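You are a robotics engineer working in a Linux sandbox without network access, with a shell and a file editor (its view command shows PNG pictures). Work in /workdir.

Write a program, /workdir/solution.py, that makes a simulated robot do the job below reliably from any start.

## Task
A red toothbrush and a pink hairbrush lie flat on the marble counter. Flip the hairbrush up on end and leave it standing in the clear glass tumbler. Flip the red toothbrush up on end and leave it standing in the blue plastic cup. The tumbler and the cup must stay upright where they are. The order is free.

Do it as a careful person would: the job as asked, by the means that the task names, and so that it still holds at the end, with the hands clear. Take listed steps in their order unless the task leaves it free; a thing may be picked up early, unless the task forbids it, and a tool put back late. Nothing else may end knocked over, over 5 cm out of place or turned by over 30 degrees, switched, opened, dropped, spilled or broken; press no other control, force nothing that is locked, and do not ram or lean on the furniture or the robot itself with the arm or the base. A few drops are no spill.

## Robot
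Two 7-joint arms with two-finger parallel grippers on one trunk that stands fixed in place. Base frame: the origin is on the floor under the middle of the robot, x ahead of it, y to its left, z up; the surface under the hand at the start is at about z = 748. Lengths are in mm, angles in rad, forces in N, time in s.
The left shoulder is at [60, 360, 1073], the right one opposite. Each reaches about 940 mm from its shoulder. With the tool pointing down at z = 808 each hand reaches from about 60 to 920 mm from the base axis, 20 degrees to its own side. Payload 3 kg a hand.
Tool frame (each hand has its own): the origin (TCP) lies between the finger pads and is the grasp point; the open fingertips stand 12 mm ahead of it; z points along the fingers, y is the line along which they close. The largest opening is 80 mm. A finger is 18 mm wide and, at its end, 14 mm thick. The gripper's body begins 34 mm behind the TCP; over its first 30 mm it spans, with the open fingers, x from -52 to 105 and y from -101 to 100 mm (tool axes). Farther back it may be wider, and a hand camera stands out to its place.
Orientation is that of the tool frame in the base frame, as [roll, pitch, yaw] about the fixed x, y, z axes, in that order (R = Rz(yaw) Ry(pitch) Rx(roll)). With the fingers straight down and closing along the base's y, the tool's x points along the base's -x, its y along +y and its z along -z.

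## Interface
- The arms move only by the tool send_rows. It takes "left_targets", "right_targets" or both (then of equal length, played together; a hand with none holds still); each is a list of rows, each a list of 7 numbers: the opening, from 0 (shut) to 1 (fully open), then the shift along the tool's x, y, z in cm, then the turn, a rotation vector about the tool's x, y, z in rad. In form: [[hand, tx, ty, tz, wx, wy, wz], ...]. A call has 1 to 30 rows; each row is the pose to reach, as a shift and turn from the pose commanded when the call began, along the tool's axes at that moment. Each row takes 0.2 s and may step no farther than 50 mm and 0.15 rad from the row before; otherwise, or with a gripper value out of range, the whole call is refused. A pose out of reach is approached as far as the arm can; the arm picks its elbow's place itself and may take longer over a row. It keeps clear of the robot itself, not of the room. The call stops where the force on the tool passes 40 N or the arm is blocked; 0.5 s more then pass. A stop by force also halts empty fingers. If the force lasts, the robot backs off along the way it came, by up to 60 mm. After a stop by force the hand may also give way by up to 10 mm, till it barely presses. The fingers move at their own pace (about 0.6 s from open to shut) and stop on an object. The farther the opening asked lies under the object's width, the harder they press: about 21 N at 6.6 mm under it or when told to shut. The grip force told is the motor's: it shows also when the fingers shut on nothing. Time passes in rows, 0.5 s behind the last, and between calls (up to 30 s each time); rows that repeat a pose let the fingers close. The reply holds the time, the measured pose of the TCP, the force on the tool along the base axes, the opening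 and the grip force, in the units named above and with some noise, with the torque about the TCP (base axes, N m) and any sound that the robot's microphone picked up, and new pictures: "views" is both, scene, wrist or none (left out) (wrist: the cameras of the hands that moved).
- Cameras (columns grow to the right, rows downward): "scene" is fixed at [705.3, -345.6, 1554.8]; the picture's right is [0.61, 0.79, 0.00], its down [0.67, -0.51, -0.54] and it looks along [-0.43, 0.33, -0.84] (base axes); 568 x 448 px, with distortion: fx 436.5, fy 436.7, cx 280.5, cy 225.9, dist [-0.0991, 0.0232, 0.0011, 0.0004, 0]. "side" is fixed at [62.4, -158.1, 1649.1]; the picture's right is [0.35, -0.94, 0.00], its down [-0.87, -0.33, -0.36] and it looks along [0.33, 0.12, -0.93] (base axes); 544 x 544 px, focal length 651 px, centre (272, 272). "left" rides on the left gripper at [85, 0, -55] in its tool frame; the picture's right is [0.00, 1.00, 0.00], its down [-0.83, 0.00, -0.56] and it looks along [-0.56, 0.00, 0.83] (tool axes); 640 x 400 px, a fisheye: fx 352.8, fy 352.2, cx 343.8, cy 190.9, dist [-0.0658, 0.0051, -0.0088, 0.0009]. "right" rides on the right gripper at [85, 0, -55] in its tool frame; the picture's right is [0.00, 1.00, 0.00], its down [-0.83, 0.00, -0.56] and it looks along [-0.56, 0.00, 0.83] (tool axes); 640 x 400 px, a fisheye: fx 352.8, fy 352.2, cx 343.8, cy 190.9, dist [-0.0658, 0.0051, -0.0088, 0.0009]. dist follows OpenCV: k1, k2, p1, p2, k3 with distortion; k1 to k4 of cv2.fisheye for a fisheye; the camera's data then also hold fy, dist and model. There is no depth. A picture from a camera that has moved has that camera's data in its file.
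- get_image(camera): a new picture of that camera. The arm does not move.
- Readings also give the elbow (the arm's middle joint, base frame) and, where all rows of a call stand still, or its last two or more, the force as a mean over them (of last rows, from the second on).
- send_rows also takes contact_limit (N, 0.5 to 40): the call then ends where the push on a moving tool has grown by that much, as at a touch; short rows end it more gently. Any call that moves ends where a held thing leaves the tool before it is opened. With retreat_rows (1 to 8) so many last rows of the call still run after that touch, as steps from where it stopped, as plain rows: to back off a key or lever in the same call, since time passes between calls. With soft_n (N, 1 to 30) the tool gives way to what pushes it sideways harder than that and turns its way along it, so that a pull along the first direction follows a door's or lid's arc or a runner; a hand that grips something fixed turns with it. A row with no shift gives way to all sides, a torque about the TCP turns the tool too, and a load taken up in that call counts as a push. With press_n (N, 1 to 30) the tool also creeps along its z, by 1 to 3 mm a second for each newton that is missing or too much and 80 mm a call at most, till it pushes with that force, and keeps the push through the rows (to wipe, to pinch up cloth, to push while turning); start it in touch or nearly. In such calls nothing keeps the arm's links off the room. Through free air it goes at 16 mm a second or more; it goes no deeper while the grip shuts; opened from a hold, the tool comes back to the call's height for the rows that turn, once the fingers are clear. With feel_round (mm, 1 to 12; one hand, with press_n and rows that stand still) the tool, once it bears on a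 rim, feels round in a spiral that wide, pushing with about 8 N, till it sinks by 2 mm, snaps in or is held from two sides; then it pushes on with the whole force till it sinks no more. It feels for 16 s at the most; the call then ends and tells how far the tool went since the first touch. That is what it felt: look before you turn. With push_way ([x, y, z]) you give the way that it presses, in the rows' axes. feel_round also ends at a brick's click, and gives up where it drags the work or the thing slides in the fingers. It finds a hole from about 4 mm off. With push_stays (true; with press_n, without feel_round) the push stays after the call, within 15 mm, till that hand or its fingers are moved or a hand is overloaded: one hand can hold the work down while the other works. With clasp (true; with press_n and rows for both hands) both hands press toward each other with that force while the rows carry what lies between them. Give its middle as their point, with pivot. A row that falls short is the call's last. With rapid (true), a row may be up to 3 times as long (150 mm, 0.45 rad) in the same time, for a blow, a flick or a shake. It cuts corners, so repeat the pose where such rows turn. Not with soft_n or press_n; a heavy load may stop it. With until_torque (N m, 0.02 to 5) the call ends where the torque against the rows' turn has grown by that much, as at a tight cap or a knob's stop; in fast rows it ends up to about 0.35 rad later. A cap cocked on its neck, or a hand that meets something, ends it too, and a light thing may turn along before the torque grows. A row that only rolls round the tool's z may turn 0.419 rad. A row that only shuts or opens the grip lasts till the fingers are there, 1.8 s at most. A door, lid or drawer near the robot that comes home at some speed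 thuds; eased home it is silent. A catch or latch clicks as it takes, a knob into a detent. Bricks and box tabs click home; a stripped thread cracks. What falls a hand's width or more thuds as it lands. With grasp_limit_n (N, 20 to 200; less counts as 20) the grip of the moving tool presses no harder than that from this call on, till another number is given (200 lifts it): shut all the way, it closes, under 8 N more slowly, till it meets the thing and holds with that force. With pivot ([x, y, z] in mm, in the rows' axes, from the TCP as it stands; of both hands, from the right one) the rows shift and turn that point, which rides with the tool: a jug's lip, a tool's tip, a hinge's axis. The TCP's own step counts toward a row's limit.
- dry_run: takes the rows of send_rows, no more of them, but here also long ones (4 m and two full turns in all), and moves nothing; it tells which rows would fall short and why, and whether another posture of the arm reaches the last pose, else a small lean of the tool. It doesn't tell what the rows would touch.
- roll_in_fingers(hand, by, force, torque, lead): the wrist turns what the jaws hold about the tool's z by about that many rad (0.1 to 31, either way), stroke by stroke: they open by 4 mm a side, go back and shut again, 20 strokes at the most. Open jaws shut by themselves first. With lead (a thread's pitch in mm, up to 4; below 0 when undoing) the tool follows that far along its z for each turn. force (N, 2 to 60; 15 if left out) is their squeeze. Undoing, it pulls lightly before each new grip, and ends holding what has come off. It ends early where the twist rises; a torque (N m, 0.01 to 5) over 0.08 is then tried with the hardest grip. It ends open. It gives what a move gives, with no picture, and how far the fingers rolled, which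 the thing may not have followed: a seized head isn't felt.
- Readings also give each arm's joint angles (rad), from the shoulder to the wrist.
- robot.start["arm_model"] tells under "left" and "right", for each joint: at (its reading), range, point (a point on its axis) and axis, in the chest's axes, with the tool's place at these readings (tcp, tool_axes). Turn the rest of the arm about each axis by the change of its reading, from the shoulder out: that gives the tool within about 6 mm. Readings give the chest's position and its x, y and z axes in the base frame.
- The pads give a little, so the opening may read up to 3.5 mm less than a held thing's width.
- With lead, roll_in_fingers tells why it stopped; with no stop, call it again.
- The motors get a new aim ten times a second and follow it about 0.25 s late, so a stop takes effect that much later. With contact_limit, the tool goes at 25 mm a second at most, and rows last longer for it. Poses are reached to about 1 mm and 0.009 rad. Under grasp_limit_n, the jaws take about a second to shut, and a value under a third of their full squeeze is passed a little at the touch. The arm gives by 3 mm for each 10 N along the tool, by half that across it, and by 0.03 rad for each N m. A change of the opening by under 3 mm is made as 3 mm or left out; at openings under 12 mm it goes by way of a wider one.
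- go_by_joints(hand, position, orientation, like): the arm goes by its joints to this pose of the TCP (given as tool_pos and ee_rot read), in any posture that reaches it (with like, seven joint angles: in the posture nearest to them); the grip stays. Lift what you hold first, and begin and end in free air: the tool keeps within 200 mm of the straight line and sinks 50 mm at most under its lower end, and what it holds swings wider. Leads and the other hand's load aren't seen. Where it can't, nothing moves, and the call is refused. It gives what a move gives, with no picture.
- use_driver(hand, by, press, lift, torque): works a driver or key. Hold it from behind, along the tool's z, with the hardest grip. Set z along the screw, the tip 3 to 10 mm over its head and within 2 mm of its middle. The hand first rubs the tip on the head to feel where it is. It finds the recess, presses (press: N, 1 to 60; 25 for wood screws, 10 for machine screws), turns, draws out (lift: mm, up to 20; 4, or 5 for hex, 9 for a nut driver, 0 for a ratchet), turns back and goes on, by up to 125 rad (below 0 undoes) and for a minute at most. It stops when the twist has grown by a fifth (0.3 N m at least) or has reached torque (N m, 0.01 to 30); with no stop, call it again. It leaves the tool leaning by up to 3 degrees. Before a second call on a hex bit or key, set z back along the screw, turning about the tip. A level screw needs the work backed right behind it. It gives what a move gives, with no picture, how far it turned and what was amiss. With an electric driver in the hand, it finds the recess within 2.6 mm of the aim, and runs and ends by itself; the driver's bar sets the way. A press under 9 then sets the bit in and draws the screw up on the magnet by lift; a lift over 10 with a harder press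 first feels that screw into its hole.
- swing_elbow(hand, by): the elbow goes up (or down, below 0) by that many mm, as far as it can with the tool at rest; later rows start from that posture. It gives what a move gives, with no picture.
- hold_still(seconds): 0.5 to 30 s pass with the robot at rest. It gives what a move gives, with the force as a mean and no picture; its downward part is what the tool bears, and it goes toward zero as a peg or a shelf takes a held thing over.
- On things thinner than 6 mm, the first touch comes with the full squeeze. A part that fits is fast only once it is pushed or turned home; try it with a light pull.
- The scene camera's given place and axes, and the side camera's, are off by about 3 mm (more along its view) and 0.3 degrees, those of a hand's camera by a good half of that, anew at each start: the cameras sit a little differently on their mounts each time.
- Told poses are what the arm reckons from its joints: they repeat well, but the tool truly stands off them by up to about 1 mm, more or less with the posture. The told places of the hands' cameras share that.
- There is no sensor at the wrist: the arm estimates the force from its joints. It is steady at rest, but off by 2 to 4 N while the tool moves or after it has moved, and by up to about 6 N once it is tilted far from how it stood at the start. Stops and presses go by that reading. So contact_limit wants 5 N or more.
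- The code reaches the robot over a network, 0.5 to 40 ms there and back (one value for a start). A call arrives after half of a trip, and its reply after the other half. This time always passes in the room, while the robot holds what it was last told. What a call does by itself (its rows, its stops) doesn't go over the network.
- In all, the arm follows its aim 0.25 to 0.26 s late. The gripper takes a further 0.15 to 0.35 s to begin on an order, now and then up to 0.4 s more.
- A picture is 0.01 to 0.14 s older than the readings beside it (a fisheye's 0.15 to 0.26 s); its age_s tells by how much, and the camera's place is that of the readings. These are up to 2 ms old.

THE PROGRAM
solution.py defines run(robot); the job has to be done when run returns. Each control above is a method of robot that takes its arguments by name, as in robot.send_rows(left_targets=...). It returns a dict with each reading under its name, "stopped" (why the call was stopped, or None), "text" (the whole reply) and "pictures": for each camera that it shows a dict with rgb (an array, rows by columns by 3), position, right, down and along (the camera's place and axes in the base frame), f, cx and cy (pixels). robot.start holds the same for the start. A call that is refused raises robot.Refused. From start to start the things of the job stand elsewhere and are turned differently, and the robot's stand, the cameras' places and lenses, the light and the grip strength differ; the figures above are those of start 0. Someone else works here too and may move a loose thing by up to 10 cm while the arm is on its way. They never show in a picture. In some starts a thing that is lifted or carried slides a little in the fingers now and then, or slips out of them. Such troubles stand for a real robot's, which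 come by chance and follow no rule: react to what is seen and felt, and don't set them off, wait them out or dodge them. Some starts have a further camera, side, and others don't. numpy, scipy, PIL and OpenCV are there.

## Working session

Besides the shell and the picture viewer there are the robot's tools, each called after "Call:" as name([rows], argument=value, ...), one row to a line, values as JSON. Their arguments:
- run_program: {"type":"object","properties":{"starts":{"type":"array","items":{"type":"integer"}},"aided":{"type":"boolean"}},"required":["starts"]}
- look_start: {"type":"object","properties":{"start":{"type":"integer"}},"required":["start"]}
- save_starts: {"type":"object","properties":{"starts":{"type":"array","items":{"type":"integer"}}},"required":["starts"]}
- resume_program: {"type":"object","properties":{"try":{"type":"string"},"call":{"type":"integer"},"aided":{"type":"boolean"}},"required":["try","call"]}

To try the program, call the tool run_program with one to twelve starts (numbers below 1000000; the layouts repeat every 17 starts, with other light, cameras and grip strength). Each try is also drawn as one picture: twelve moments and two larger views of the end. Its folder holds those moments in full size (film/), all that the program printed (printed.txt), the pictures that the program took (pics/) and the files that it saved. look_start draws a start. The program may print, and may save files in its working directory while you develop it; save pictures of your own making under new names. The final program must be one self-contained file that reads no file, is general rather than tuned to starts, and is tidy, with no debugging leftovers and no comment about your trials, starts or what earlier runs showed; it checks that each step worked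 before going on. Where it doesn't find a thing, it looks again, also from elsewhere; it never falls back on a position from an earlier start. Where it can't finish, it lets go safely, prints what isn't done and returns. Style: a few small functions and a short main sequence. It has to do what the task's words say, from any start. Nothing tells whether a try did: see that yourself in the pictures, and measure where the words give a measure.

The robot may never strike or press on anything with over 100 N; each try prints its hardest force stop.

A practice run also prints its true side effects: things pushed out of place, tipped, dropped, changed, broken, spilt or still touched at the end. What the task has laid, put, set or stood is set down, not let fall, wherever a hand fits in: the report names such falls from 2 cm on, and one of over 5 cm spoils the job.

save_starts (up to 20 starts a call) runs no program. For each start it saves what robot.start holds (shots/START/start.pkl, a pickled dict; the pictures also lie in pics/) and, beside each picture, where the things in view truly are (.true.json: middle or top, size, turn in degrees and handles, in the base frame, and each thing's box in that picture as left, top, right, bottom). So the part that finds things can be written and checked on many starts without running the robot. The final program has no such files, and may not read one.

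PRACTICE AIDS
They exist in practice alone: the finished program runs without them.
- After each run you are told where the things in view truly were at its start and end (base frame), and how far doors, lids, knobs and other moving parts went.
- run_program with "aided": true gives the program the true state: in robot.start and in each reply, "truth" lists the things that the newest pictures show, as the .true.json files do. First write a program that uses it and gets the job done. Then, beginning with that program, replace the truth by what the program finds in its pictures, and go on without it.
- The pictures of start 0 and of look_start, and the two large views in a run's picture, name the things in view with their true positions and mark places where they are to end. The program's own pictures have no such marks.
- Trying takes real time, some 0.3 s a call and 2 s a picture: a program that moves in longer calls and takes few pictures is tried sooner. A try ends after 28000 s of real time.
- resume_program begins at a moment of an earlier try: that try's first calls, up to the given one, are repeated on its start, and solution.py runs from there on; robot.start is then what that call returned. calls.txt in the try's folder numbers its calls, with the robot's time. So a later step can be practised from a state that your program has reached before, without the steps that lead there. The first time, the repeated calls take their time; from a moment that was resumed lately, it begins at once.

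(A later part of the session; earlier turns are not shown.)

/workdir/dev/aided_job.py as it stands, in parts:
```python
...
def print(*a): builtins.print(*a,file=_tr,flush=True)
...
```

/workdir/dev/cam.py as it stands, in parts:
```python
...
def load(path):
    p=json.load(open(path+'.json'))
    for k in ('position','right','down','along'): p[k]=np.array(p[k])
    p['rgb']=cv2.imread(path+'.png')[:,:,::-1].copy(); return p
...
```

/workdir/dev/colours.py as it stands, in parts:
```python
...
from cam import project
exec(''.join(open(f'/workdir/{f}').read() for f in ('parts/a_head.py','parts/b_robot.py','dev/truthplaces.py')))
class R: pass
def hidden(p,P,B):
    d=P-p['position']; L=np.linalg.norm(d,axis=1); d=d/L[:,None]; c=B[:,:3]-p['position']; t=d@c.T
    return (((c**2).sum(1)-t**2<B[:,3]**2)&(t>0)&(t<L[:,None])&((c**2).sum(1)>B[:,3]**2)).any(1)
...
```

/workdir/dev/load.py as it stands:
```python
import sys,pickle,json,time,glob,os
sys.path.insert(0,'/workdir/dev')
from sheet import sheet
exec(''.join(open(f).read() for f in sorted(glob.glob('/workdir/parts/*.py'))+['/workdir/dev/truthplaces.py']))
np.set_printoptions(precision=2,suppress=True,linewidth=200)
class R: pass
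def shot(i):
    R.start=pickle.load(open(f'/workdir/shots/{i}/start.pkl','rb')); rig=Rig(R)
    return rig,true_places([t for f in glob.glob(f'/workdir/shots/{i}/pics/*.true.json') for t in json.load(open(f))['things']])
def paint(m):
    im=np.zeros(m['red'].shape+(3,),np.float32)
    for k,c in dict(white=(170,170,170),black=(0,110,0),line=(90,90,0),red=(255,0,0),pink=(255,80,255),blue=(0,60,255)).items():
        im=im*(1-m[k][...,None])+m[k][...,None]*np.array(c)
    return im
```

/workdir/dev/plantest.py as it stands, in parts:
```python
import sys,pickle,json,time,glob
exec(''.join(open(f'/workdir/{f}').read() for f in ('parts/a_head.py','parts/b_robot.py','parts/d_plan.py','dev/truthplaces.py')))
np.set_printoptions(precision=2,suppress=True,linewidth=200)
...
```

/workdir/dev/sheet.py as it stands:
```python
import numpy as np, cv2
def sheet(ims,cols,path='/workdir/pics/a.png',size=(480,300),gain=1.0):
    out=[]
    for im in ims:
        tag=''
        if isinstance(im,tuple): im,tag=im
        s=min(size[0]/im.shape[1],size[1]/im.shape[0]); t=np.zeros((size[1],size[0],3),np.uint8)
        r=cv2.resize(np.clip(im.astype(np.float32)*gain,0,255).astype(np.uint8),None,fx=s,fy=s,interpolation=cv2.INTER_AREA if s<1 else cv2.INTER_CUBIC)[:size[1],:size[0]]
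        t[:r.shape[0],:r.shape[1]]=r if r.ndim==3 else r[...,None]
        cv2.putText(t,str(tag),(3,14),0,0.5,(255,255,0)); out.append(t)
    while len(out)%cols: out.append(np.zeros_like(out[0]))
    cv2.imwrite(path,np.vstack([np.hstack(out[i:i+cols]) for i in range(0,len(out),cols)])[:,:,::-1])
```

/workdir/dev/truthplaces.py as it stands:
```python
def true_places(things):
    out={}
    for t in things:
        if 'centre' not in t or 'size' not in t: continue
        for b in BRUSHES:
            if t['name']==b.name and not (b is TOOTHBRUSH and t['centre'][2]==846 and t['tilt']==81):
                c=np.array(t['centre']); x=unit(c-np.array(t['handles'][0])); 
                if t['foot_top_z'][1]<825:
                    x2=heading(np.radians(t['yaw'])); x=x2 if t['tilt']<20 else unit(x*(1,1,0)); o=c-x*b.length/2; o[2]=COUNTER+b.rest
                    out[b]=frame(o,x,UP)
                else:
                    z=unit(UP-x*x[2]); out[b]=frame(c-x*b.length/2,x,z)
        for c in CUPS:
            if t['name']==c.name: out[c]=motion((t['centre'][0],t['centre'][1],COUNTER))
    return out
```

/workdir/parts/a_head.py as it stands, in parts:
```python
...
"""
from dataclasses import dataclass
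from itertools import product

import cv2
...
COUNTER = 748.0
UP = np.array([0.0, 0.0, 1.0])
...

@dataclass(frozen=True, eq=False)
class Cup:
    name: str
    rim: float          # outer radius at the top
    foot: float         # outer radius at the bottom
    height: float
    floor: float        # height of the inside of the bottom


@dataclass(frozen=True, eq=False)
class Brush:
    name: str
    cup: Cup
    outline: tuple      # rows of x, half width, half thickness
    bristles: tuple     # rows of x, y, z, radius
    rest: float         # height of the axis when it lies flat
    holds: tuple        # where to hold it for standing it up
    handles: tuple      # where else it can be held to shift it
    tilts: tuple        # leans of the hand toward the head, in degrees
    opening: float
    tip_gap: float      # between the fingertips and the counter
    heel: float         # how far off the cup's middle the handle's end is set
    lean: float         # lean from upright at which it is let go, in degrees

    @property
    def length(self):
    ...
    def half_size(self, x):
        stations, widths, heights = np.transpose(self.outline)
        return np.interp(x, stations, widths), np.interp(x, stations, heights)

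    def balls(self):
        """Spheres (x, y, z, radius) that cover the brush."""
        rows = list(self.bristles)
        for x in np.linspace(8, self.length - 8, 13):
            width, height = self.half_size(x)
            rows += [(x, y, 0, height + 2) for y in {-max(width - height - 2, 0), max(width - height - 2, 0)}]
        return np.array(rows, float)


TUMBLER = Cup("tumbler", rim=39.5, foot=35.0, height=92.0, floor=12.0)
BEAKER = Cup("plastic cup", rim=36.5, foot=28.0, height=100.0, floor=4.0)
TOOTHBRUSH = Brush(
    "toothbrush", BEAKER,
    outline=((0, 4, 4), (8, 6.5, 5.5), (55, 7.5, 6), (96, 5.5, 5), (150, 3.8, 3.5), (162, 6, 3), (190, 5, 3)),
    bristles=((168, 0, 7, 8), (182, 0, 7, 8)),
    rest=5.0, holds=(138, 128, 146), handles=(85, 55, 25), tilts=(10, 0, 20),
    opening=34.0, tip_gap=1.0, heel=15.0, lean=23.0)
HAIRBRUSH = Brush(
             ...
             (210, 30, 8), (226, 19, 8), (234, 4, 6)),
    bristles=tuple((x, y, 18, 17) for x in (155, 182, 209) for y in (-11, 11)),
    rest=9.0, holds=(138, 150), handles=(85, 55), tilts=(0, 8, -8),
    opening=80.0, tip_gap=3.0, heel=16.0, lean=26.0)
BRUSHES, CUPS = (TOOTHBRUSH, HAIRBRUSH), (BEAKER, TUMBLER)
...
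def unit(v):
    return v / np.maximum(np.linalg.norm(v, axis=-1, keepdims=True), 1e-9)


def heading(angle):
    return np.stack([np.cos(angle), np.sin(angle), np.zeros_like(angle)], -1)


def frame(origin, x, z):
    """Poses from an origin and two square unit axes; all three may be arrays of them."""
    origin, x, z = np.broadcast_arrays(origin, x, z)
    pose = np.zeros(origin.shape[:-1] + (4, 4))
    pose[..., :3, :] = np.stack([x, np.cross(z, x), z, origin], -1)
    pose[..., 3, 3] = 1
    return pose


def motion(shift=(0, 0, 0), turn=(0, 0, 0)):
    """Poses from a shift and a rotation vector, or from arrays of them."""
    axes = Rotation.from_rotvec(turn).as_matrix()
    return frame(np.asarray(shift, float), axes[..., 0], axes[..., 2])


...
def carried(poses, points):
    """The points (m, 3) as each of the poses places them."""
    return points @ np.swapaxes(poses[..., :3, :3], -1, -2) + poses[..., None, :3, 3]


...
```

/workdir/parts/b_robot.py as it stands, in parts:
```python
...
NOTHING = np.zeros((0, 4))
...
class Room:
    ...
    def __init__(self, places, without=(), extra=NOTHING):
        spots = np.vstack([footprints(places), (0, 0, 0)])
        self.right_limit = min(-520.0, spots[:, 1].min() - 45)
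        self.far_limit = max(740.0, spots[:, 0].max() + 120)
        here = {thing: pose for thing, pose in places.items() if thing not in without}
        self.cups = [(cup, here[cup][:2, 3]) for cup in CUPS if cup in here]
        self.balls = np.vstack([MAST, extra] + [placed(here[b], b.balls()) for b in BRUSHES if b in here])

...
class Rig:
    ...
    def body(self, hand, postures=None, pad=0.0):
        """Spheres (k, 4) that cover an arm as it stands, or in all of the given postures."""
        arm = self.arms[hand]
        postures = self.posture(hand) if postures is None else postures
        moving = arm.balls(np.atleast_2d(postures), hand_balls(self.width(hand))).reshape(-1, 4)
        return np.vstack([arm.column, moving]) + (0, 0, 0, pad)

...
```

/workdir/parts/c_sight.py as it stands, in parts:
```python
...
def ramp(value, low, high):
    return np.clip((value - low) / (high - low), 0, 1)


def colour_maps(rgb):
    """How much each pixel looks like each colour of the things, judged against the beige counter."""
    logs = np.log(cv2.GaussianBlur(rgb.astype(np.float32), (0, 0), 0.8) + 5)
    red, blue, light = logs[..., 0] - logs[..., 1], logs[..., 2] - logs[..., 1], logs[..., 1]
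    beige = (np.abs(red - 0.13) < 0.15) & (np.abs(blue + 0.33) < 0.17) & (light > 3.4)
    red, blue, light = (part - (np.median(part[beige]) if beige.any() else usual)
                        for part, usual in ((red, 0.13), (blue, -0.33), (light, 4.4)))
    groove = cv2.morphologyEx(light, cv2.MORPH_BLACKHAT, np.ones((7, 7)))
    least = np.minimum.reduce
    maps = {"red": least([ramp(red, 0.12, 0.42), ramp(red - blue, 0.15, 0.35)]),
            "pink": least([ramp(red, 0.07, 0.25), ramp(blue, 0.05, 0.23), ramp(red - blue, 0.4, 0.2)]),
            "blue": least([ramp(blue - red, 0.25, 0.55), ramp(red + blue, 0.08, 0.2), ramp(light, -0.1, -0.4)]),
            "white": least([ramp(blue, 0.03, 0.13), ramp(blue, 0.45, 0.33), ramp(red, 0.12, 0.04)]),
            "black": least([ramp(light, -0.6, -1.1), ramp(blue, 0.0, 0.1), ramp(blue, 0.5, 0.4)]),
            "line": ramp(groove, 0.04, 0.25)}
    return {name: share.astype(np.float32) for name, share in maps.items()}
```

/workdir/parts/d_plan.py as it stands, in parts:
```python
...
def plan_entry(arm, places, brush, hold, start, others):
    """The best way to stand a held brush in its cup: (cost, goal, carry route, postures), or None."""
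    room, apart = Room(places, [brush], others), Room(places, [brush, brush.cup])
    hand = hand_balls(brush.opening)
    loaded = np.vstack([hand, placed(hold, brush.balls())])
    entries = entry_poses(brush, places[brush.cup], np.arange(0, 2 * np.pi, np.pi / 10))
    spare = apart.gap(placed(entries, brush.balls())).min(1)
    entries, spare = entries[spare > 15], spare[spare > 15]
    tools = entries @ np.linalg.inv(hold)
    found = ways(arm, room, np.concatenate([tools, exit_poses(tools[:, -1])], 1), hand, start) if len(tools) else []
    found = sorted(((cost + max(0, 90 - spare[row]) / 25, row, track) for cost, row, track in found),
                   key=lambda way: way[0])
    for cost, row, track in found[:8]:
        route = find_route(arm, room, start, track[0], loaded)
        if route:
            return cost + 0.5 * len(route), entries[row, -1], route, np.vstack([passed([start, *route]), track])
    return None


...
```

```bash
cd /workdir && python - <<'E'
import re
p='parts/a_head.py'; s=open(p).read()
s=s.replace("from dataclasses import dataclass\n","from dataclasses import dataclass\nfrom functools import cached_property\n")
s=s.replace('''    floor: float        # height of the inside of the bottom

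''','''    floor: float        # height of the inside of the bottom
    colour: str
    clear: bool         # only the rim shows

    @cached_property
    def skin(self):
        """Small spheres that make up what shows of the cup, by colour."""
        if self.clear:
            return {self.colour: ring(self.rim - 1.5, self.height - 1, 1.4)}
        wall = [ring(np.interp(z, (0, self.height), (self.foot, self.rim)) - 3.5, z, 3.8)
                for z in np.linspace(3.5, self.height - 3.5, 19)]
        return {self.colour: np.vstack(wall + [ring(radius, 0, 5) for radius in (4, 11, 18)])}

''')
s=s.replace('''    bristles: tuple     # rows of x, y, z, radius
''','''    bristles: tuple     # rows of x, y, z, radius
    colours: tuple      # of the handle's grip, and of the bristles and whatever else is left
    coloured: tuple     # the stretch of x that has the first colour
''')
s=s.replace('''    def balls(self):
        """Spheres (x, y, z, radius) that cover the brush."""''','''    @cached_property
    def skin(self):
        """Small spheres that make up the brush, by colour."""
        first, second = [], list(self.bristles)
        for x in np.arange(3, self.length - 2, 2.5):
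            width, height = self.half_size(x)
            radius = min(height, x, self.length - x)
            spare = max(width - radius, 0)
            part = first if self.coloured[0] <= x <= self.coloured[1] else second
            part += [(x, y, 0, radius) for y in np.linspace(-spare, spare, int(spare / 4) + 2)]
        return dict(zip(self.colours, (np.array(first), np.array(second, float))))

    @cached_property
    def balls(self):
        """A few spheres (x, y, z, radius) that cover the brush."""''')
s=s.replace('floor=12.0)','floor=12.0, colour="line", clear=True)').replace('floor=4.0)','floor=4.0, colour="blue", clear=False)')
s=s.replace("(182, 0, 7, 8)),\n",'(182, 0, 7, 8)),\n    colours=("red", "white"), coloured=(25, 96),\n').replace("(168, 0, 7, 8), (182, 0, 7, 8)","(164, 0, 7, 6), (173, 0, 7, 6), (182, 0, 7, 6)")
s=s.replace("for y in (-11, 11)),\n",'for y in (-11, 11)),\n    colours=("pink", "black"), coloured=(0, 234),\n')
s=s.replace("holds=(138, 150)","holds=(168, 150, 136)")
s=s.replace('''def frame(origin, x, z):''','''def ring(radius, height, thickness):
    """Overlapping spheres on a level circle."""
    angles = np.linspace(0, 2 * np.pi, int(5 * radius / thickness) + 1, endpoint=False)
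    return np.c_[radius * heading(angles) + height * UP, np.full(len(angles), thickness)]


def frame(origin, x, z):''')
open(p,'w').write(s)
for p in ('parts/b_robot.py','parts/d_plan.py'):
    s=open(p).read(); s=s.replace('brush.balls()','brush.balls').replace('b.balls()','b.balls'); open(p,'w').write(s)
p='parts/c_sight.py'; s=open(p).read()
s=s.replace('ramp(red - blue, 0.15, 0.35)]','ramp(red - blue, -0.05, 0.2)]')
s=s.replace('''            "line"''','''            "cloth": least([ramp(blue - red, 0.6, 0.9), ramp(red + blue, 0.2, 0.1), ramp(light, -1.0, -0.6)]),
            "line"''')
s+='''

class View:
    """One picture, with the parts of the robot that may hide things in it."""

    def __init__(self, picture, screens):
        self.picture, self.screens, self.origin = picture, screens, picture["position"]
        self.axes = np.array([picture[axis] for axis in ("right", "down", "along")])
        self.colours = colour_maps(picture["rgb"])

    def pixels(self, points):
        """Columns and rows of the points, and which of them lie in the picture."""
        picture = self.picture
        x, y, z = np.moveaxis(((points - self.origin) @ self.axes.T).astype(np.float32), -1, 0)
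        k = [float(value) for value in picture.get("dist", np.zeros(5))]
        if picture.get("model") == "fisheye":
            off_axis = np.hypot(x, y) + 1e-6
            angle = np.arctan2(off_axis, z)
            square = angle * angle
            scale = angle / off_axis * (1 + square * (k[0] + square * (k[1] + square * (k[2] + square * k[3]))))
            u, v, ahead = x * scale, y * scale, angle < 1.1
        else:
            x, y = x / np.maximum(z, 1), y / np.maximum(z, 1)
            square = np.minimum(x * x + y * y, 2)
            scale = 1 + square * (k[0] + square * (k[1] + square * k[4])) + 2 * (k[2] * y + k[3] * x)
            u, v, ahead = x * scale + k[3] * square, y * scale + k[2] * square, square < 1.2
        u, v = u * picture["f"] + picture["cx"], v * picture.get("fy", picture["f"]) + picture["cy"]
        rows, columns, _ = picture["rgb"].shape
        return u, v, ahead & (u > 1) & (v > 1) & (u < columns - 2) & (v < rows - 2)

    def sample(self, colours, points):
        """The share of each colour at the points (n, m, 3)."""
        u, v, _ = self.pixels(points)
        return np.array([cv2.remap(self.colours[colour], u.astype(np.float32), v.astype(np.float32),
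                                   cv2.INTER_LINEAR, borderMode=cv2.BORDER_REPLICATE) for colour in colours])

    def shows(self, points, screens=NOTHING, reach=np.inf):
        """Which of the points (m, 3) are in the picture and not hidden."""
        reach = np.minimum(reach, np.linalg.norm(points - self.origin, axis=1))
        return self.pixels(points)[2] & (first_hit(self.origin, points, np.vstack([self.screens, screens])) > reach)

    def weight(self, points):
        """Near views count for more."""
        return 1 / (1 + ((points - self.origin) ** 2).sum(-1) / 300 ** 2)


def first_hit(origin, points, balls):
    """How far from the origin the ray through each point first meets one of the spheres."""
    centres = (balls[:, :3] - origin).astype(np.float32)
    along = unit(points - origin).astype(np.float32) @ centres.T
    chord = along ** 2 - ((centres ** 2).sum(1) - balls[:, 3] ** 2).astype(np.float32)
    depth = along - np.sqrt(np.maximum(chord, 0))
    return np.where((chord > 0) & (depth > 0), depth, np.inf).min(1, initial=np.inf)


def pattern(thing, pose, origin, count=700):
    """What a thing looks like from a point.

    Returns probe points on and around it in its own frame, how far off its surface is met on the way to
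    each, and for each of its colours a weight that is positive where it should show and negative elsewhere.
    """
    skin = np.vstack(list(thing.skin.values()))
    random = np.random.default_rng(0)
    balls = skin[random.integers(len(skin), size=count)]
    origin = carried(np.linalg.inv(pose), origin[None])[0]
    aside = unit(np.cross(balls[:, :3] - origin, random.normal(size=(count, 3))))
    probes = balls[:, :3] + aside * random.uniform(0, 1.5 * balls[:, 3:] + 5)
    depths = np.array([first_hit(origin, probes, part) for part in thing.skin.values()])
    inside = np.isfinite(depths) & (depths == depths.min(0))
    outside = ~inside & (np.isinf(depths.min(0)) | (np.arange(len(depths)) == 0)[:, None])
    weights = inside / (inside.sum(1, keepdims=True) + 5) - outside / (outside.sum(1, keepdims=True) + 5)
    return probes, depths.min(0), weights * np.array([1.0, 0.6])[:len(weights), None]


class Likeness:
    """Rates how well poses near a given one agree with the views; 1 is a perfect match."""

    def __init__(self, views, thing, pose, screens):
        self.colours, self.parts, self.seen, total = list(thing.skin), [], 0.0, 1e-6
        for view in views:
            probes, depths, weights = pattern(thing, pose, view.origin)
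            points = carried(pose, probes)
            shown = view.shows(points, screens, depths)
            share = np.maximum(weights[:, shown], 0).sum() / np.maximum(weights, 0).sum()
            if share > 0.1:
                weights = weights[:, shown] * view.weight(points.mean(0))
                self.parts.append((view, probes[shown], weights))
                self.seen, total = max(self.seen, share), total + np.maximum(weights, 0).sum()
        self.total = total

    def __call__(self, poses):
        return sum((np.einsum("cnm,cm->n", view.sample(self.colours, carried(poses, probes)), weights)
                    for view, probes, weights in self.parts), np.zeros(len(poses))) / self.total


def fit(views, thing, pose, spread, screens=NOTHING, pivot=None):
    """Refine a pose, by shifts and turns of about the given spread in the axes of the pivot.

    Returns the pose, its match, and the largest share of the thing that one view shows.
    """
    if pivot is None:
        pivot = pose @ motion((getattr(thing, "length", 0) / 2, 0, 0))
    random, local = np.random.default_rng(0), np.linalg.inv(pivot) @ pose
    mean, scatter = np.zeros(6), np.eye(6)
    for turn in range(15):
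        if turn % 5 == 0:
            likeness = Likeness(views, thing, pose, screens)
            if not likeness.parts:
                break
        steps = random.multivariate_normal(mean, scatter, 60) * (np.array(spread) > 0)
        steps[0] = mean
        poses = pivot @ motion(*np.hsplit(steps * spread, 2)) @ local
        best = steps[np.argsort(0.004 * (steps ** 2).sum(1) - likeness(poses))[:10]]
        scatter = 0.35 * scatter + 0.065 * (best - mean).T @ (best - mean)
        mean = best.mean(0)
        pose = pivot @ motion(*np.hsplit(mean * spread, 2)) @ local
    return pose, likeness(pose[None])[0], likeness.seen


GRID = 3.0
PLAN_VIEW = np.stack(np.meshgrid(np.arange(150, 1050, GRID), np.arange(-720, 800, GRID), 0, indexing="ij"), -1)[:, :, 0]


def plan_maps(views, colours, height):
    """The colours on a level plane over the counter, as all views together show them."""
    points = PLAN_VIEW + (COUNTER + height) * UP
    coarse = points[2::5, 2::5]
    sums, total = 0, 0.02
    for view in views:
        shown = view.shows(coarse.reshape(-1, 3)).reshape(coarse.shape[:2]) * view.weight(coarse)
        weight = cv2.resize(cv2.erode(shown, np.ones((2, 2))), points.shape[1::-1])
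        sums, total = sums + weight * view.sample(colours, points), total + weight
    return (sums / total).astype(np.float32)


def resting_guesses(views, thing, count=4):
    """The likeliest poses of a thing that rests on the counter, from a search of the whole of it."""
    is_brush = thing in BRUSHES
    rest = motion((-thing.length / 2, 0, thing.rest)) if is_brush else np.eye(4)
    probes, _, weights = pattern(thing, rest, 3000 * UP, 3000)
    maps = plan_maps(views, list(thing.skin), thing.rest + 3 if is_brush else thing.height)
    turns = motion(turn=np.outer(np.arange(0, 2 * np.pi, np.pi / 24) if is_brush else [0], UP)) @ rest
    scores = np.zeros((len(turns), *maps.shape[1:]), np.float32)
    for score, cells in zip(scores, np.rint(carried(turns, probes)[..., :2] / GRID).astype(int)):
        reach = np.abs(cells).max()
        for colour, weight in zip(maps, weights):
            kernel = np.zeros((2 * reach + 1,) * 2, np.float32)
            np.add.at(kernel, tuple((cells + reach).T), weight)
            score += cv2.filter2D(colour, -1, kernel, borderType=cv2.BORDER_CONSTANT)
    best, guesses = scores.max(0), []
    for _ in range(count):
        cell = np.unravel_index(best.argmax(), best.shape)
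        guesses.append(motion(PLAN_VIEW[cell] + COUNTER * UP) @ turns[scores[:, cell[0], cell[1]].argmax()])
        best[np.linalg.norm(PLAN_VIEW - PLAN_VIEW[cell], axis=-1) < 40] = -1
    return guesses
'''
open(p,'w').write(s)
E
cat > dev/findtest.py <<'E'
exec(open('/workdir/dev/load.py').read())
def err(t,p,q):
    if t in CUPS: return (p[:2,3]-q[:2,3])
    d=np.linalg.inv(q)@p; return np.r_[(d@[t.length/2,0,0,1])[:2]-[t.length/2,0],np.degrees(np.arctan2(d[1,0],d[0,0]))]
for i in map(int,sys.argv[1:]):
    rig,pl=shot(i); B=np.vstack([rig.body('left'),rig.body('right')])
    views=[View(p,B) for p in R.start['pictures'].values()]
    out='%2d'%i
    for t in CUPS+BRUSHES:
        t0=time.time(); G=resting_guesses(views,t); t1=time.time()
        F=[fit(views,t,g,(6,6,0,0,0,0.08*(t in BRUSHES))) for g in G]
        k=int(np.argmax([f[1]*min(1,f[2]*2) for f in F])); p,m,s=F[k]
        others=max([f[1] for f in F if np.linalg.norm(f[0][:3,3]-p[:3,3])>20],default=0)
        e=err(t,p,pl[t]) if t in pl else [np.nan]
        out+=' | %s k%d m%.2f s%.1f o%.2f e%s'%(t.name[:2],k,m,s,others,' '.join('%.0f'%x for x in e))
    print(out,'t %.1f %.1f'%(t1-t0,time.time()-t1),flush=True)
E
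export OMP_NUM_THREADS=1 OPENBLAS_NUM_THREADS=1; python dev/findtest.py $(seq 0 16)
```

```text
 0 | pl k0 m0.77 s1.0 o0.06 e1 -1 | tu k0 m0.22 s1.0 o0.12 e1 -0 | to k0 m0.78 s1.0 o0.60 e0 1 -0 | ha k0 m0.83 s1.0 o0.51 e-4 2 -0 t 0.7 0.4
 1 | pl k0 m0.76 s1.0 o0.10 e-2 1 | tu k0 m0.37 s1.0 o0.10 e2 0 | to k0 m0.70 s1.0 o0.55 e1 1 -1 | ha k0 m0.83 s1.0 o0.41 e-0 -0 1 t 0.7 0.3
 2 | pl k0 m0.80 s1.0 o0.21 e1 -1 | tu k0 m0.40 s1.0 o0.18 e0 -2 | to k0 m0.66 s1.0 o0.29 e0 2 -1 | ha k0 m0.75 s1.0 o0.37 e2 2 1 t 0.7 0.3
 3 | pl k0 m0.88 s1.0 o0.02 e4 0 | tu k0 m0.35 s1.0 o0.18 e1 3 | to k0 m0.77 s1.0 o0.69 e0 -2 -1 | ha k0 m0.79 s1.0 o0.36 e-4 2 1 t 0.7 0.3
 4 | pl k3 m0.83 s1.0 o0.21 e-0 -2 | tu k0 m0.37 s1.0 o0.12 e0 -1 | to k0 m0.72 s1.0 o0.35 e0 1 -1 | ha k0 m0.75 s1.0 o0.36 e-1 1 0 t 0.7 0.3
 5 | pl k0 m0.79 s1.0 o0.34 e-1 5 | tu k0 m0.29 s1.0 o0.19 e1 -1 | to k0 m0.78 s1.0 o0.58 e-1 0 -1 | ha k0 m0.59 s1.0 o0.43 e-2 -1 -0 t 0.7 0.4
 6 | pl k0 m0.76 s1.0 o0.11 e4 -6 | tu k0 m0.32 s1.0 o0.11 e-1 1 | to k0 m0.76 s1.0 o0.59 e1 0 -1 | ha k0 m0.75 s1.0 o0.31 e-1 -5 0 t 0.7 0.3
 7 | pl k0 m0.86 s1.0 o0.39 e-3 2 | tu k0 m0.31 s1.0 o0.17 e-3 -1 | to k0 m0.67 s1.0 o0.53 e-1 1 -1 | ha k0 m0.84 s1.0 o0.44 e-1 -2 0 t 0.7 0.3
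 8 | pl k0 m0.83 s1.0 o0.23 e4 1 | tu k0 m0.32 s1.0 o0.15 e2 -2 | to k0 m0.76 s1.0 o0.57 e-3 6 -1 | ha k0 m0.81 s1.0 o0.35 e-3 1 1 t 0.7 0.4
 9 | pl k0 m0.70 s1.0 o0.08 e-4 2 | tu k0 m0.26 s1.0 o0.15 e1 -1 | to k0 m0.53 s1.0 o0.47 e-3 0 0 | ha k0 m0.84 s1.0 o0.42 e-3 -0 -0 t 0.7 0.3
10 | pl k0 m0.90 s1.0 o0.02 e1 -0 | tu k0 m0.36 s1.0 o0.13 e2 1 | to k0 m0.63 s1.0 o0.41 e1 -0 -1 | ha k0 m0.81 s1.0 o0.38 e-0 -1 -0 t 0.7 0.4
11 | pl k0 m0.69 s1.0 o0.26 e3 0 | tu k0 m0.40 s1.0 o0.21 e2 0 | to k0 m0.75 s1.0 o0.61 e1 1 1 | ha k0 m0.83 s1.0 o0.35 e-3 0 1 t 0.7 0.3
12 | pl k0 m0.70 s1.0 o0.14 e1 -3 | tu k1 m0.40 s0.5 o0.26 e151 694 | to k0 m0.47 s1.0 o0.23 e1 -1 -1 | ha k0 m0.80 s1.0 o0.37 e-4 -2 2 t 0.7 0.3
13 | pl k0 m0.79 s1.0 o0.12 e-2 -1 | tu k0 m0.38 s1.0 o0.27 e1 -1 | to k0 m0.69 s1.0 o0.60 e4 -7 3 | ha k0 m0.81 s1.0 o0.36 e-5 -3 -0 t 0.7 0.3
14 | pl k0 m0.76 s1.0 o0.31 e-2 2 | tu k0 m0.26 s1.0 o0.26 e-1 3 | to k0 m0.78 s1.0 o0.77 e-1 1 -0 | ha k0 m0.71 s1.0 o0.26 e-2 1 0 t 0.7 0.5
15 | pl k0 m0.82 s1.0 o0.29 e0 -2 | tu k0 m0.32 s1.0 o0.11 e-0 2 | to k0 m0.71 s1.0 o0.65 e-2 -2 0 | ha k0 m0.75 s1.0 o0.48 e-3 0 1 t 0.8 0.4
16 | pl k0 m0.84 s1.0 o0.41 e0 1 | tu k0 m0.35 s1.0 o0.19 e0 -4 | to k0 m0.84 s1.0 o0.77 e-2 -0 -0 | ha k0 m0.87 s1.0 o0.39 e-5 -2 1 t 0.8 0.4
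```

```bash
cd /workdir && cat >> dev/load.py <<'E'
def crop(view,thing,pose,half=70,maps=False,mark=True):
    c=carried(pose,np.array([[getattr(thing,'length',0)/2,0,getattr(thing,'height',0)*0.7]]))
    u,v,ok=view.pixels(c)
    r=max(12,int(half/np.linalg.norm(c-view.origin)*view.picture['f']))
    M=np.array([[120/r,0,120-u[0]*120/r],[0,120/r,120-v[0]*120/r]],np.float32)
    src=paint(view.colours) if maps is True else (np.dstack([view.colours[maps]*255]*3) if maps else np.clip(view.picture['rgb']*1.6,0,255))
    im=cv2.warpAffine(src.astype(np.uint8),M,(240,240),flags=cv2.INTER_CUBIC)
    if mark:
        P,d,w=pattern(thing,pose,view.origin); Q=carried(pose,P); sh=view.shows(Q,reach=d); a,b,_=view.pixels(Q)
        for x,y,k,s in zip(a*M[0,0]+M[0,2],b*M[1,1]+M[1,2],w.T,sh):
            if s and k.max()>0 and 0<=x<240 and 0<=y<240: im[int(y),int(x)]=(0,255,0) if k[0]>0 else (0,255,255)
    return im
E
export OMP_NUM_THREADS=1 OPENBLAS_NUM_THREADS=1; python - <<'E'
exec(open('/workdir/dev/load.py').read())
ims=[]
for i in (0,12,14):
    rig,pl=shot(i); B=np.vstack([rig.body('left'),rig.body('right')])
    views={c:View(p,B) for c,p in R.start['pictures'].items()}
    for c,v in views.items(): ims+=[(crop(v,TUMBLER,pl[TUMBLER],mark=False),f'{i} {c}'),crop(v,TUMBLER,pl[TUMBLER],maps='line',mark=False)]
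rig,pl=shot(14); B=np.vstack([rig.body('left'),rig.body('right')])
views={c:View(p,B) for c,p in R.start['pictures'].items()}
for c,v in views.items(): ims+=[(crop(v,TOOTHBRUSH,pl[TOOTHBRUSH],110,mark=False),f'14 {c}'),crop(v,TOOTHBRUSH,pl[TOOTHBRUSH],110,maps=True)]
for g in resting_guesses(list(views.values()),TOOTHBRUSH):
    p,m,s=fit(list(views.values()),TOOTHBRUSH,g,(6,6,0,0,0,.08)); print((np.linalg.inv(pl[TOOTHBRUSH])@p)[:2,[0,3]].ravel(),m,s)
sheet(ims,8,size=(220,220))
E
```

```text
[ 1.   -1.41 -0.    0.96] 0.7770059101284027 1.0
[ -1.   119.07  -0.02   1.48] 0.7651988841969815 1.0
[ -0.84  97.02   0.54 -22.04] 0.3361902459452739 1.0000000000000002
[-0.66 83.25 -0.76 33.33] 0.2415808743989983 1.0
```

View /workdir/pics/a.png

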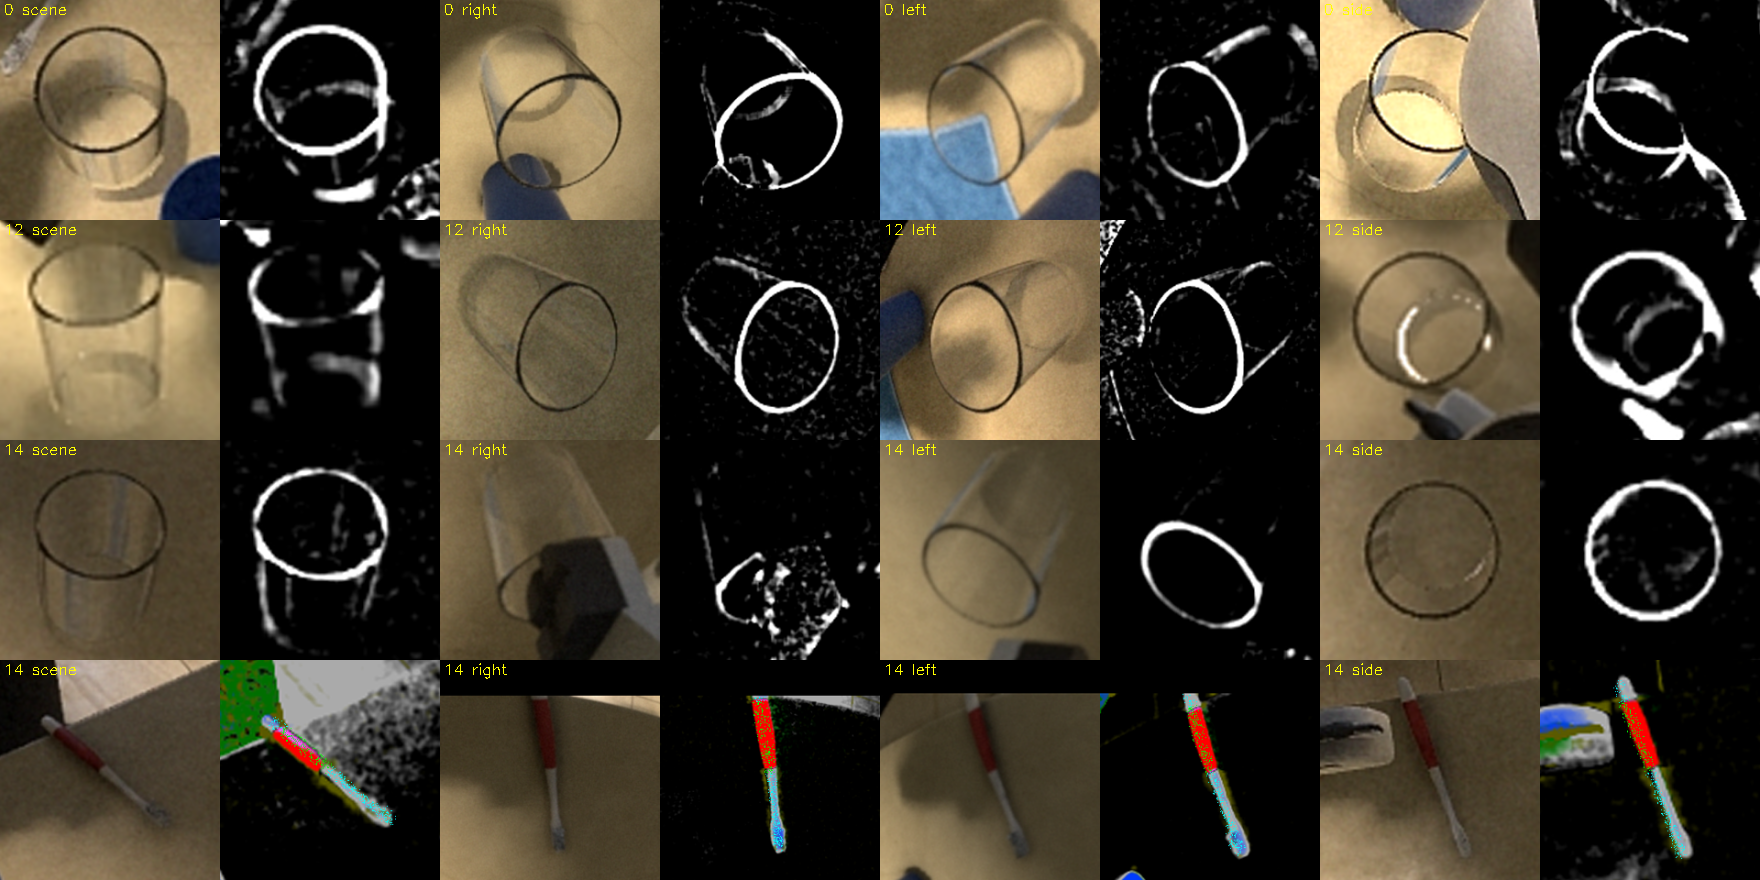

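```bash
cd /workdir && python - <<'E'
p='parts/a_head.py'; s=open(p).read()
s=s.replace("ring(self.rim - 1.5, self.height - 1, 1.4)","ring(self.rim - 1.5, self.height - 1, 2.3)")
open(p,'w').write(s)
p='parts/c_sight.py'; s=open(p).read()
s=s.replace('"line": ramp(groove, 0.04, 0.25)}','"line": cv2.GaussianBlur(cv2.dilate(ramp(groove, 0.07, 0.22), np.ones((3, 3))), (0, 0), 1)}')
s=s.replace("1.5 * balls[:, 3:] + 5)","balls[:, 3:] + 11)")
s=s.replace('''def fit(views, thing''','''@dataclass
class Sighting:
    pose: np.ndarray
    match: float        # agreement with the pictures, up to 1
    seen: float         # the largest share of the thing that one view shows
    evidence: float     # grows with the match and with how much is seen from how near

    @property
    def sure(self):
        return self.match > 0.4 and self.seen > 0.35


def fit(views, thing''')
s=s.replace('''    """Refine a pose, by shifts and turns of about the given spread in the axes of the pivot.

    Returns the pose, its match, and the largest share of the thing that one view shows.
    """''','''    """Refine a pose, by shifts and turns of about the given spread in the axes of the pivot."""''')
s=s.replace('''    return pose, likeness(pose[None])[0], likeness.seen''','''    match = likeness(pose[None])[0]
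    return Sighting(pose, match, likeness.seen, (match - 0.25) * likeness.total)''')
open(p,'w').write(s)
E
cat > dev/findtest.py <<'E'
exec(open('/workdir/dev/load.py').read())
def err(t,p,q):
    if t in CUPS: return (p[:2,3]-q[:2,3])
    d=np.linalg.inv(q)@p; return np.r_[(d@[t.length/2,0,0,1])[:2]-[t.length/2,0],np.degrees(np.arctan2(d[1,0],d[0,0]))]
for i in map(int,sys.argv[1:]):
    rig,pl=shot(i); B=np.vstack([rig.body('left'),rig.body('right')])
    views=[View(p,B) for p in R.start['pictures'].values()]
    out='%2d'%i
    for t in CUPS+BRUSHES:
        G=resting_guesses(views,t)
        F=[fit(views,t,g,(6,6,0,0,0,0.08*(t in BRUSHES))) for g in G]
        k=int(np.argmax([f.evidence for f in F])); b=F[k]
        o=[f for f in F if np.linalg.norm(f.pose[:3,3]-b.pose[:3,3])>20]
        e=err(t,b.pose,pl[t]) if t in pl else [np.nan]
        out+=' |%d m%.2f/%.2f v%.2f/%.2f e%s'%(k,b.match,max(f.match for f in o),b.evidence,max(f.evidence for f in o),' '.join('%.0f'%x for x in e))
    print(out,flush=True)
E
export OMP_NUM_THREADS=1 OPENBLAS_NUM_THREADS=1; python dev/findtest.py $(seq 0 28) > /tmp/f1.txt & python dev/findtest.py $(seq 29 56) > /tmp/f2.txt; wait; cat /tmp/f1.txt /tmp/f2.txt
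```

```text
 0 |0 m0.82/0.04 v0.50/-0.03 e0 -1 |0 m0.39/0.12 v0.16/-0.02 e-0 1 |2 m0.80/0.62 v0.70/0.38 e3 1 -1 |0 m0.83/0.50 v0.59/0.20 e-5 0 1
 1 |0 m0.76/0.10 v0.08/-0.02 e-0 2 |0 m0.55/0.15 v0.21/-0.04 e2 1 |0 m0.72/0.56 v0.13/0.09 e0 1 -0 |0 m0.83/0.40 v0.17/0.04 e-0 -0 1
 2 |2 m0.84/0.09 v0.19/-0.03 e2 -2 |0 m0.56/0.35 v0.22/0.00 e1 -1 |0 m0.69/0.31 v0.12/0.03 e1 3 -1 |0 m0.76/0.36 v0.13/0.03 e2 2 1
 3 |1 m0.84/0.08 v0.33/-0.07 e4 -2 |0 m0.47/0.17 v0.05/-0.02 e2 2 |0 m0.79/0.70 v0.34/0.23 e-0 -2 -1 |0 m0.79/0.35 v0.18/0.04 e-3 2 0
 4 |0 m0.87/0.22 v0.42/-0.00 e0 -1 |0 m0.40/0.14 v0.02/-0.04 e1 -1 |0 m0.73/0.35 v0.09/0.03 e-1 1 -1 |0 m0.75/0.35 v0.13/0.03 e-1 1 -0
 5 |0 m0.81/0.15 v0.08/-0.01 e-1 7 |0 m0.35/0.21 v0.01/-0.03 e1 -1 |0 m0.81/0.60 v0.07/0.05 e-0 0 -0 |0 m0.59/0.43 v0.32/0.16 e-1 -1 -0
 6 |0 m0.82/0.11 v0.26/-0.01 e3 -2 |0 m0.33/0.13 v0.01/-0.01 e-1 1 |3 m0.77/0.64 v0.44/0.27 e4 0 -1 |0 m0.76/0.30 v0.10/0.01 e-2 -4 -0
 7 |0 m0.88/0.41 v0.60/0.02 e-3 2 |0 m0.47/0.24 v0.20/-0.00 e-3 -1 |0 m0.69/0.55 v0.08/0.06 e-0 1 -1 |0 m0.85/0.42 v0.45/0.13 e-1 -2 0
 8 |0 m0.86/0.23 v0.14/-0.00 e3 2 |0 m0.42/0.19 v0.08/-0.02 e3 -2 |0 m0.78/0.59 v0.06/0.04 e-2 6 -1 |0 m0.81/0.35 v0.34/0.06 e-1 1 1
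 9 |0 m0.79/0.19 v0.07/-0.01 e-3 1 |0 m0.47/0.17 v0.18/-0.02 e0 -0 |0 m0.55/0.47 v0.06/0.04 e-4 0 0 |0 m0.84/0.42 v0.16/0.04 e-2 -0 0
10 |0 m0.92/0.02 v0.62/-0.11 e1 1 |0 m0.50/0.16 v0.08/-0.01 e2 1 |0 m0.64/0.42 v0.26/0.16 e1 0 -1 |0 m0.81/0.39 v0.28/0.07 e-1 -1 -0
11 |0 m0.71/0.25 v0.07/0.00 e3 -0 |0 m0.45/0.16 v0.04/-0.01 e2 0 |0 m0.77/0.63 v0.17/0.10 e1 1 1 |3 m0.81/0.35 v0.25/0.07 e-1 0 0
12 |0 m0.69/0.18 v0.36/-0.01 e2 -4 |0 m0.42/0.39 v0.19/0.01 e2 1 |0 m0.47/0.23 v0.04/-0.00 e3 -1 -1 |0 m0.80/0.36 v0.26/0.05 e-4 -2 2
13 |0 m0.80/0.30 v0.08/0.00 e-3 -0 |0 m0.54/0.37 v0.22/0.01 e1 -1 |0 m0.73/0.61 v0.10/0.03 e5 -6 3 |0 m0.81/0.37 v0.21/0.07 e-5 -4 -0
14 |0 m0.82/0.31 v0.48/0.00 e-1 0 |0 m0.38/0.13 v0.10/-0.02 e0 1 |0 m0.80/0.75 v0.78/0.57 e-2 1 0 |0 m0.71/0.26 v0.34/0.02 e-3 2 0
15 |0 m0.85/0.27 v0.38/0.00 e-1 -1 |0 m0.49/0.19 v0.17/-0.01 e0 1 |0 m0.74/0.69 v0.53/0.40 e1 -1 0 |0 m0.75/0.47 v0.37/0.11 e-2 -1 1
16 |0 m0.87/0.29 v0.49/0.00 e0 0 |0 m0.48/0.17 v0.12/-0.01 e0 -3 |0 m0.85/0.78 v0.40/0.31 e-2 -0 0 |0 m0.86/0.40 v0.53/0.12 e-5 -2 1
17 |0 m0.87/0.17 v0.56/-0.01 e1 1 |0 m0.53/0.13 v0.29/-0.05 e1 -1 |0 m0.84/0.63 v0.17/0.11 e-2 -0 0 |3 m0.81/0.39 v0.42/0.17 e-3 -0 0
18 |0 m0.80/0.60 v0.19/0.13 e-2 4 |0 m0.53/0.15 v0.22/-0.03 e-1 1 |0 m0.84/0.62 v0.15/0.10 e-2 -1 -1 |0 m0.83/0.50 v0.17/0.06 e-2 -1 1
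19 |0 m0.68/0.38 v0.08/0.03 e0 -0 |0 m0.56/0.19 v0.16/-0.02 e-1 -0 |0 m0.81/0.52 v0.15/0.08 e-1 -0 -1 |0 m0.87/0.41 v0.18/0.05 e-2 1 1
20 |0 m0.71/0.22 v0.05/-0.00 e2 2 |0 m0.49/0.13 v0.06/-0.04 e2 2 |0 m0.68/0.57 v0.14/0.06 e1 2 -4 |0 m0.77/0.39 v0.12/0.03 e-6 -2 1
21 |0 m0.83/0.42 v0.23/0.08 e-1 1 |0 m0.25/0.25 v0.00/-0.00 enan |0 m0.66/0.55 v0.06/0.04 e0 -1 -0 |0 m0.73/0.37 v0.10/0.02 e-1 -4 -0
22 |0 m0.88/0.45 v0.30/0.10 e-2 -1 |0 m0.23/0.20 v-0.00/-0.02 e-1 -4 |1 m0.52/0.58 v0.09/0.09 e-64 -4 178 |0 m0.53/0.35 v0.23/0.09 e-1 1 1
23 |0 m0.90/0.04 v0.43/-0.04 e-0 -2 |0 m0.35/0.18 v0.01/-0.03 e-1 3 |0 m0.79/0.67 v0.48/0.33 e1 -1 -0 |0 m0.78/0.41 v0.09/0.03 e-4 -2 2
24 |0 m0.91/0.23 v0.62/-0.00 e-1 -1 |0 m0.64/0.18 v0.33/-0.02 e-0 -2 |0 m0.60/0.47 v0.06/0.05 e2 2 -1 |0 m0.83/0.42 v0.21/0.06 e2 2 1
25 |0 m0.90/0.15 v0.31/-0.05 e-2 2 |0 m0.56/0.21 v0.19/-0.01 e-0 0 |0 m0.80/0.40 v0.06/0.03 e-1 5 -0 |0 m0.79/0.36 v0.35/0.07 e-3 -1 1
26 |0 m0.85/0.10 v0.09/-0.01 e0 4 |0 m0.65/0.17 v0.21/-0.03 e-0 3 |0 m0.68/0.51 v0.09/0.04 e2 3 1 |0 m0.78/0.37 v0.24/0.09 e-1 -1 -0
27 |1 m0.92/0.04 v0.30/-0.08 e3 -1 |0 m0.48/0.12 v0.09/-0.02 e2 -3 |0 m0.65/0.28 v0.07/0.01 e-3 4 -1 |0 m0.79/0.39 v0.12/0.03 e-4 1 1
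28 |0 m0.89/0.05 v0.08/-0.03 e-0 1 |0 m0.48/0.19 v0.04/-0.01 enan |0 m0.78/0.61 v0.14/0.07 e-1 0 -0 |1 m0.83/0.36 v0.23/0.09 e-2 0 -2
29 |0 m0.74/0.20 v0.35/-0.00 e-2 -1 |0 m0.41/0.32 v0.12/0.00 e0 -0 |0 m0.56/0.26 v0.04/0.01 e5 3 5 |0 m0.81/0.44 v0.13/0.04 e-4 1 0
30 |0 m0.89/0.11 v0.17/-0.02 e-2 -0 |0 m0.54/0.11 v0.26/-0.03 e-2 -1 |0 m0.78/0.58 v0.10/0.07 e2 -1 0 |0 m0.85/0.53 v0.44/0.13 e-5 -1 -0
31 |0 m0.76/0.19 v0.40/-0.00 e2 -4 |0 m0.48/0.15 v0.16/-0.03 e1 1 |0 m0.85/0.79 v0.64/0.44 e-1 -2 0 |0 m0.75/0.34 v0.33/0.06 e-4 -0 1
32 |0 m0.78/0.14 v0.36/-0.01 e-1 0 |0 m0.56/0.16 v0.16/-0.02 e-0 -1 |0 m0.85/0.78 v0.75/0.54 e0 -0 0 |0 m0.73/0.51 v0.05/0.03 e4 -2 1
33 |0 m0.90/0.21 v0.59/-0.00 e-0 -1 |0 m0.48/0.16 v0.07/-0.02 e0 -3 |0 m0.88/0.79 v0.60/0.45 e0 -1 0 |0 m0.81/0.40 v0.54/0.13 e-1 -1 0
34 |0 m0.89/0.33 v0.58/0.07 e-1 1 |0 m0.54/0.16 v0.25/-0.01 e-1 0 |0 m0.82/0.62 v0.10/0.07 e1 -0 -1 |1 m0.77/0.34 v0.24/0.02 e-4 -1 1
35 |0 m0.60/0.32 v0.05/0.01 e5 1 |0 m0.42/0.25 v0.10/0.00 e2 9 |0 m0.69/0.49 v0.09/0.06 e2 -0 -3 |0 m0.79/0.35 v0.15/0.03 e-1 2 1
36 |3 m0.76/0.35 v0.09/0.00 e1 0 |0 m0.60/0.26 v0.27/0.00 e2 3 |0 m0.62/0.34 v0.10/0.04 e0 4 -0 |0 m0.80/0.37 v0.09/0.02 e-1 -0 1
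37 |0 m0.77/0.42 v0.07/0.02 e-1 2 |0 m0.62/0.14 v0.23/-0.02 e4 1 |0 m0.81/0.59 v0.22/0.08 e-0 1 1 |0 m0.79/0.38 v0.17/0.04 e-1 -2 0
38 |0 m0.85/0.09 v0.54/-0.03 e0 -2 |0 m0.41/0.14 v0.02/-0.04 e-3 -4 |0 m0.79/0.36 v0.09/0.04 e4 4 -2 |0 m0.72/0.45 v0.13/0.04 e-4 1 -0
39 |0 m0.83/0.23 v0.12/-0.01 e1 3 |0 m0.28/0.17 v0.00/-0.03 enan |0 m0.66/0.51 v0.06/0.04 e-3 5 -0 |0 m0.65/0.40 v0.21/0.08 e-1 -1 0
40 |0 m0.91/0.03 v0.36/-0.04 e-0 -0 |0 m0.50/0.20 v0.07/-0.01 e0 1 |0 m0.86/0.65 v0.46/0.28 e1 -1 -1 |0 m0.87/0.42 v0.16/0.05 e-4 2 1
41 |2 m0.87/0.10 v0.58/-0.02 e2 -0 |0 m0.41/0.17 v0.12/-0.02 e2 -3 |0 m0.58/0.44 v0.06/0.04 e0 -2 -1 |0 m0.78/0.39 v0.20/0.04 e0 -4 -1
42 |0 m0.88/0.55 v0.16/0.07 e-1 1 |0 m0.52/0.13 v0.17/-0.01 e2 -2 |0 m0.80/0.63 v0.08/0.05 e-0 0 -1 |0 m0.80/0.41 v0.29/0.07 e-1 -2 0
43 |0 m0.47/0.37 v0.03/0.02 enan |0 m0.48/0.18 v0.06/-0.02 e4 1 |0 m0.55/0.47 v0.05/0.04 e1 3 0 |0 m0.82/0.41 v0.14/0.04 e1 4 -0
44 |0 m0.87/0.22 v0.18/-0.00 e1 3 |0 m0.35/0.19 v0.02/-0.03 e2 1 |0 m0.76/0.43 v0.11/0.06 e-3 -2 -1 |0 m0.86/0.42 v0.28/0.05 e-3 -1 1
45 |0 m0.81/0.03 v0.08/-0.03 e-4 1 |0 m0.35/0.21 v0.02/-0.01 enan |0 m0.69/0.54 v0.14/0.07 e-1 3 0 |3 m0.75/0.35 v0.18/0.02 e-0 2 -2
46 |0 m0.82/0.17 v0.44/-0.00 e-1 -2 |0 m0.58/0.19 v0.29/-0.02 e1 -1 |0 m0.76/0.45 v0.20/0.13 e1 1 0 |0 m0.75/0.47 v0.30/0.09 e-4 -2 -0
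47 |0 m0.84/0.13 v0.15/-0.02 e-1 5 |0 m0.61/0.24 v0.20/-0.00 e0 2 |0 m0.76/0.56 v0.09/0.06 e-3 2 -1 |3 m0.83/0.45 v0.39/0.13 e-1 1 -1
48 |0 m0.82/0.16 v0.44/-0.01 e-3 -2 |0 m0.35/0.15 v0.05/-0.01 e0 -4 |0 m0.75/0.65 v0.71/0.56 e-3 -2 0 |0 m0.77/0.39 v0.42/0.10 e-2 -1 1
49 |0 m0.87/0.20 v0.41/-0.00 e-3 -2 |0 m0.48/0.16 v0.11/-0.02 e1 1 |0 m0.84/0.78 v0.69/0.49 e-3 0 0 |0 m0.71/0.33 v0.13/0.01 e2 1 2
50 |0 m0.89/0.15 v0.55/-0.01 e-0 -3 |0 m0.48/0.15 v0.13/-0.01 e-0 -0 |0 m0.75/0.74 v0.36/0.30 e0 -7 -0 |0 m0.81/0.38 v0.63/0.13 e-5 -1 0
51 |0 m0.84/0.12 v0.57/-0.03 e0 -1 |0 m0.51/0.11 v0.29/-0.03 e-0 -1 |2 m0.81/0.65 v0.21/0.12 e4 0 0 |2 m0.76/0.42 v0.46/0.22 e-1 -1 1
52 |1 m0.85/0.10 v0.08/-0.02 e2 1 |0 m0.43/0.18 v0.08/-0.02 e1 -3 |0 m0.81/0.61 v0.14/0.09 e-4 2 -1 |0 m0.77/0.38 v0.13/0.03 e-3 2 -0
53 |0 m0.79/0.23 v0.17/-0.01 e-1 5 |0 m0.59/0.18 v0.26/-0.02 e1 2 |0 m0.53/0.25 v0.06/0.00 e4 -3 -0 |0 m0.61/0.35 v0.08/0.02 e-1 -2 1
54 |0 m0.79/0.11 v0.07/-0.03 e2 0 |0 m0.54/0.22 v0.06/-0.01 e2 1 |0 m0.87/0.68 v0.24/0.11 e2 -1 1 |0 m0.76/0.31 v0.15/0.02 e-2 1 2
55 |0 m0.87/0.04 v0.36/-0.02 e-4 1 |0 m0.23/0.22 v-0.00/-0.00 e-2 -3 |0 m0.75/0.42 v0.12/0.07 e4 1 2 |0 m0.77/0.40 v0.12/0.04 e1 6 -1
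56 |0 m0.74/0.18 v0.05/-0.01 e-1 5 |0 m0.28/0.23 v0.00/-0.01 enan |0 m0.52/0.42 v0.04/0.02 e0 2 0 |0 m0.58/0.41 v0.31/0.16 e-2 -1 -0
```

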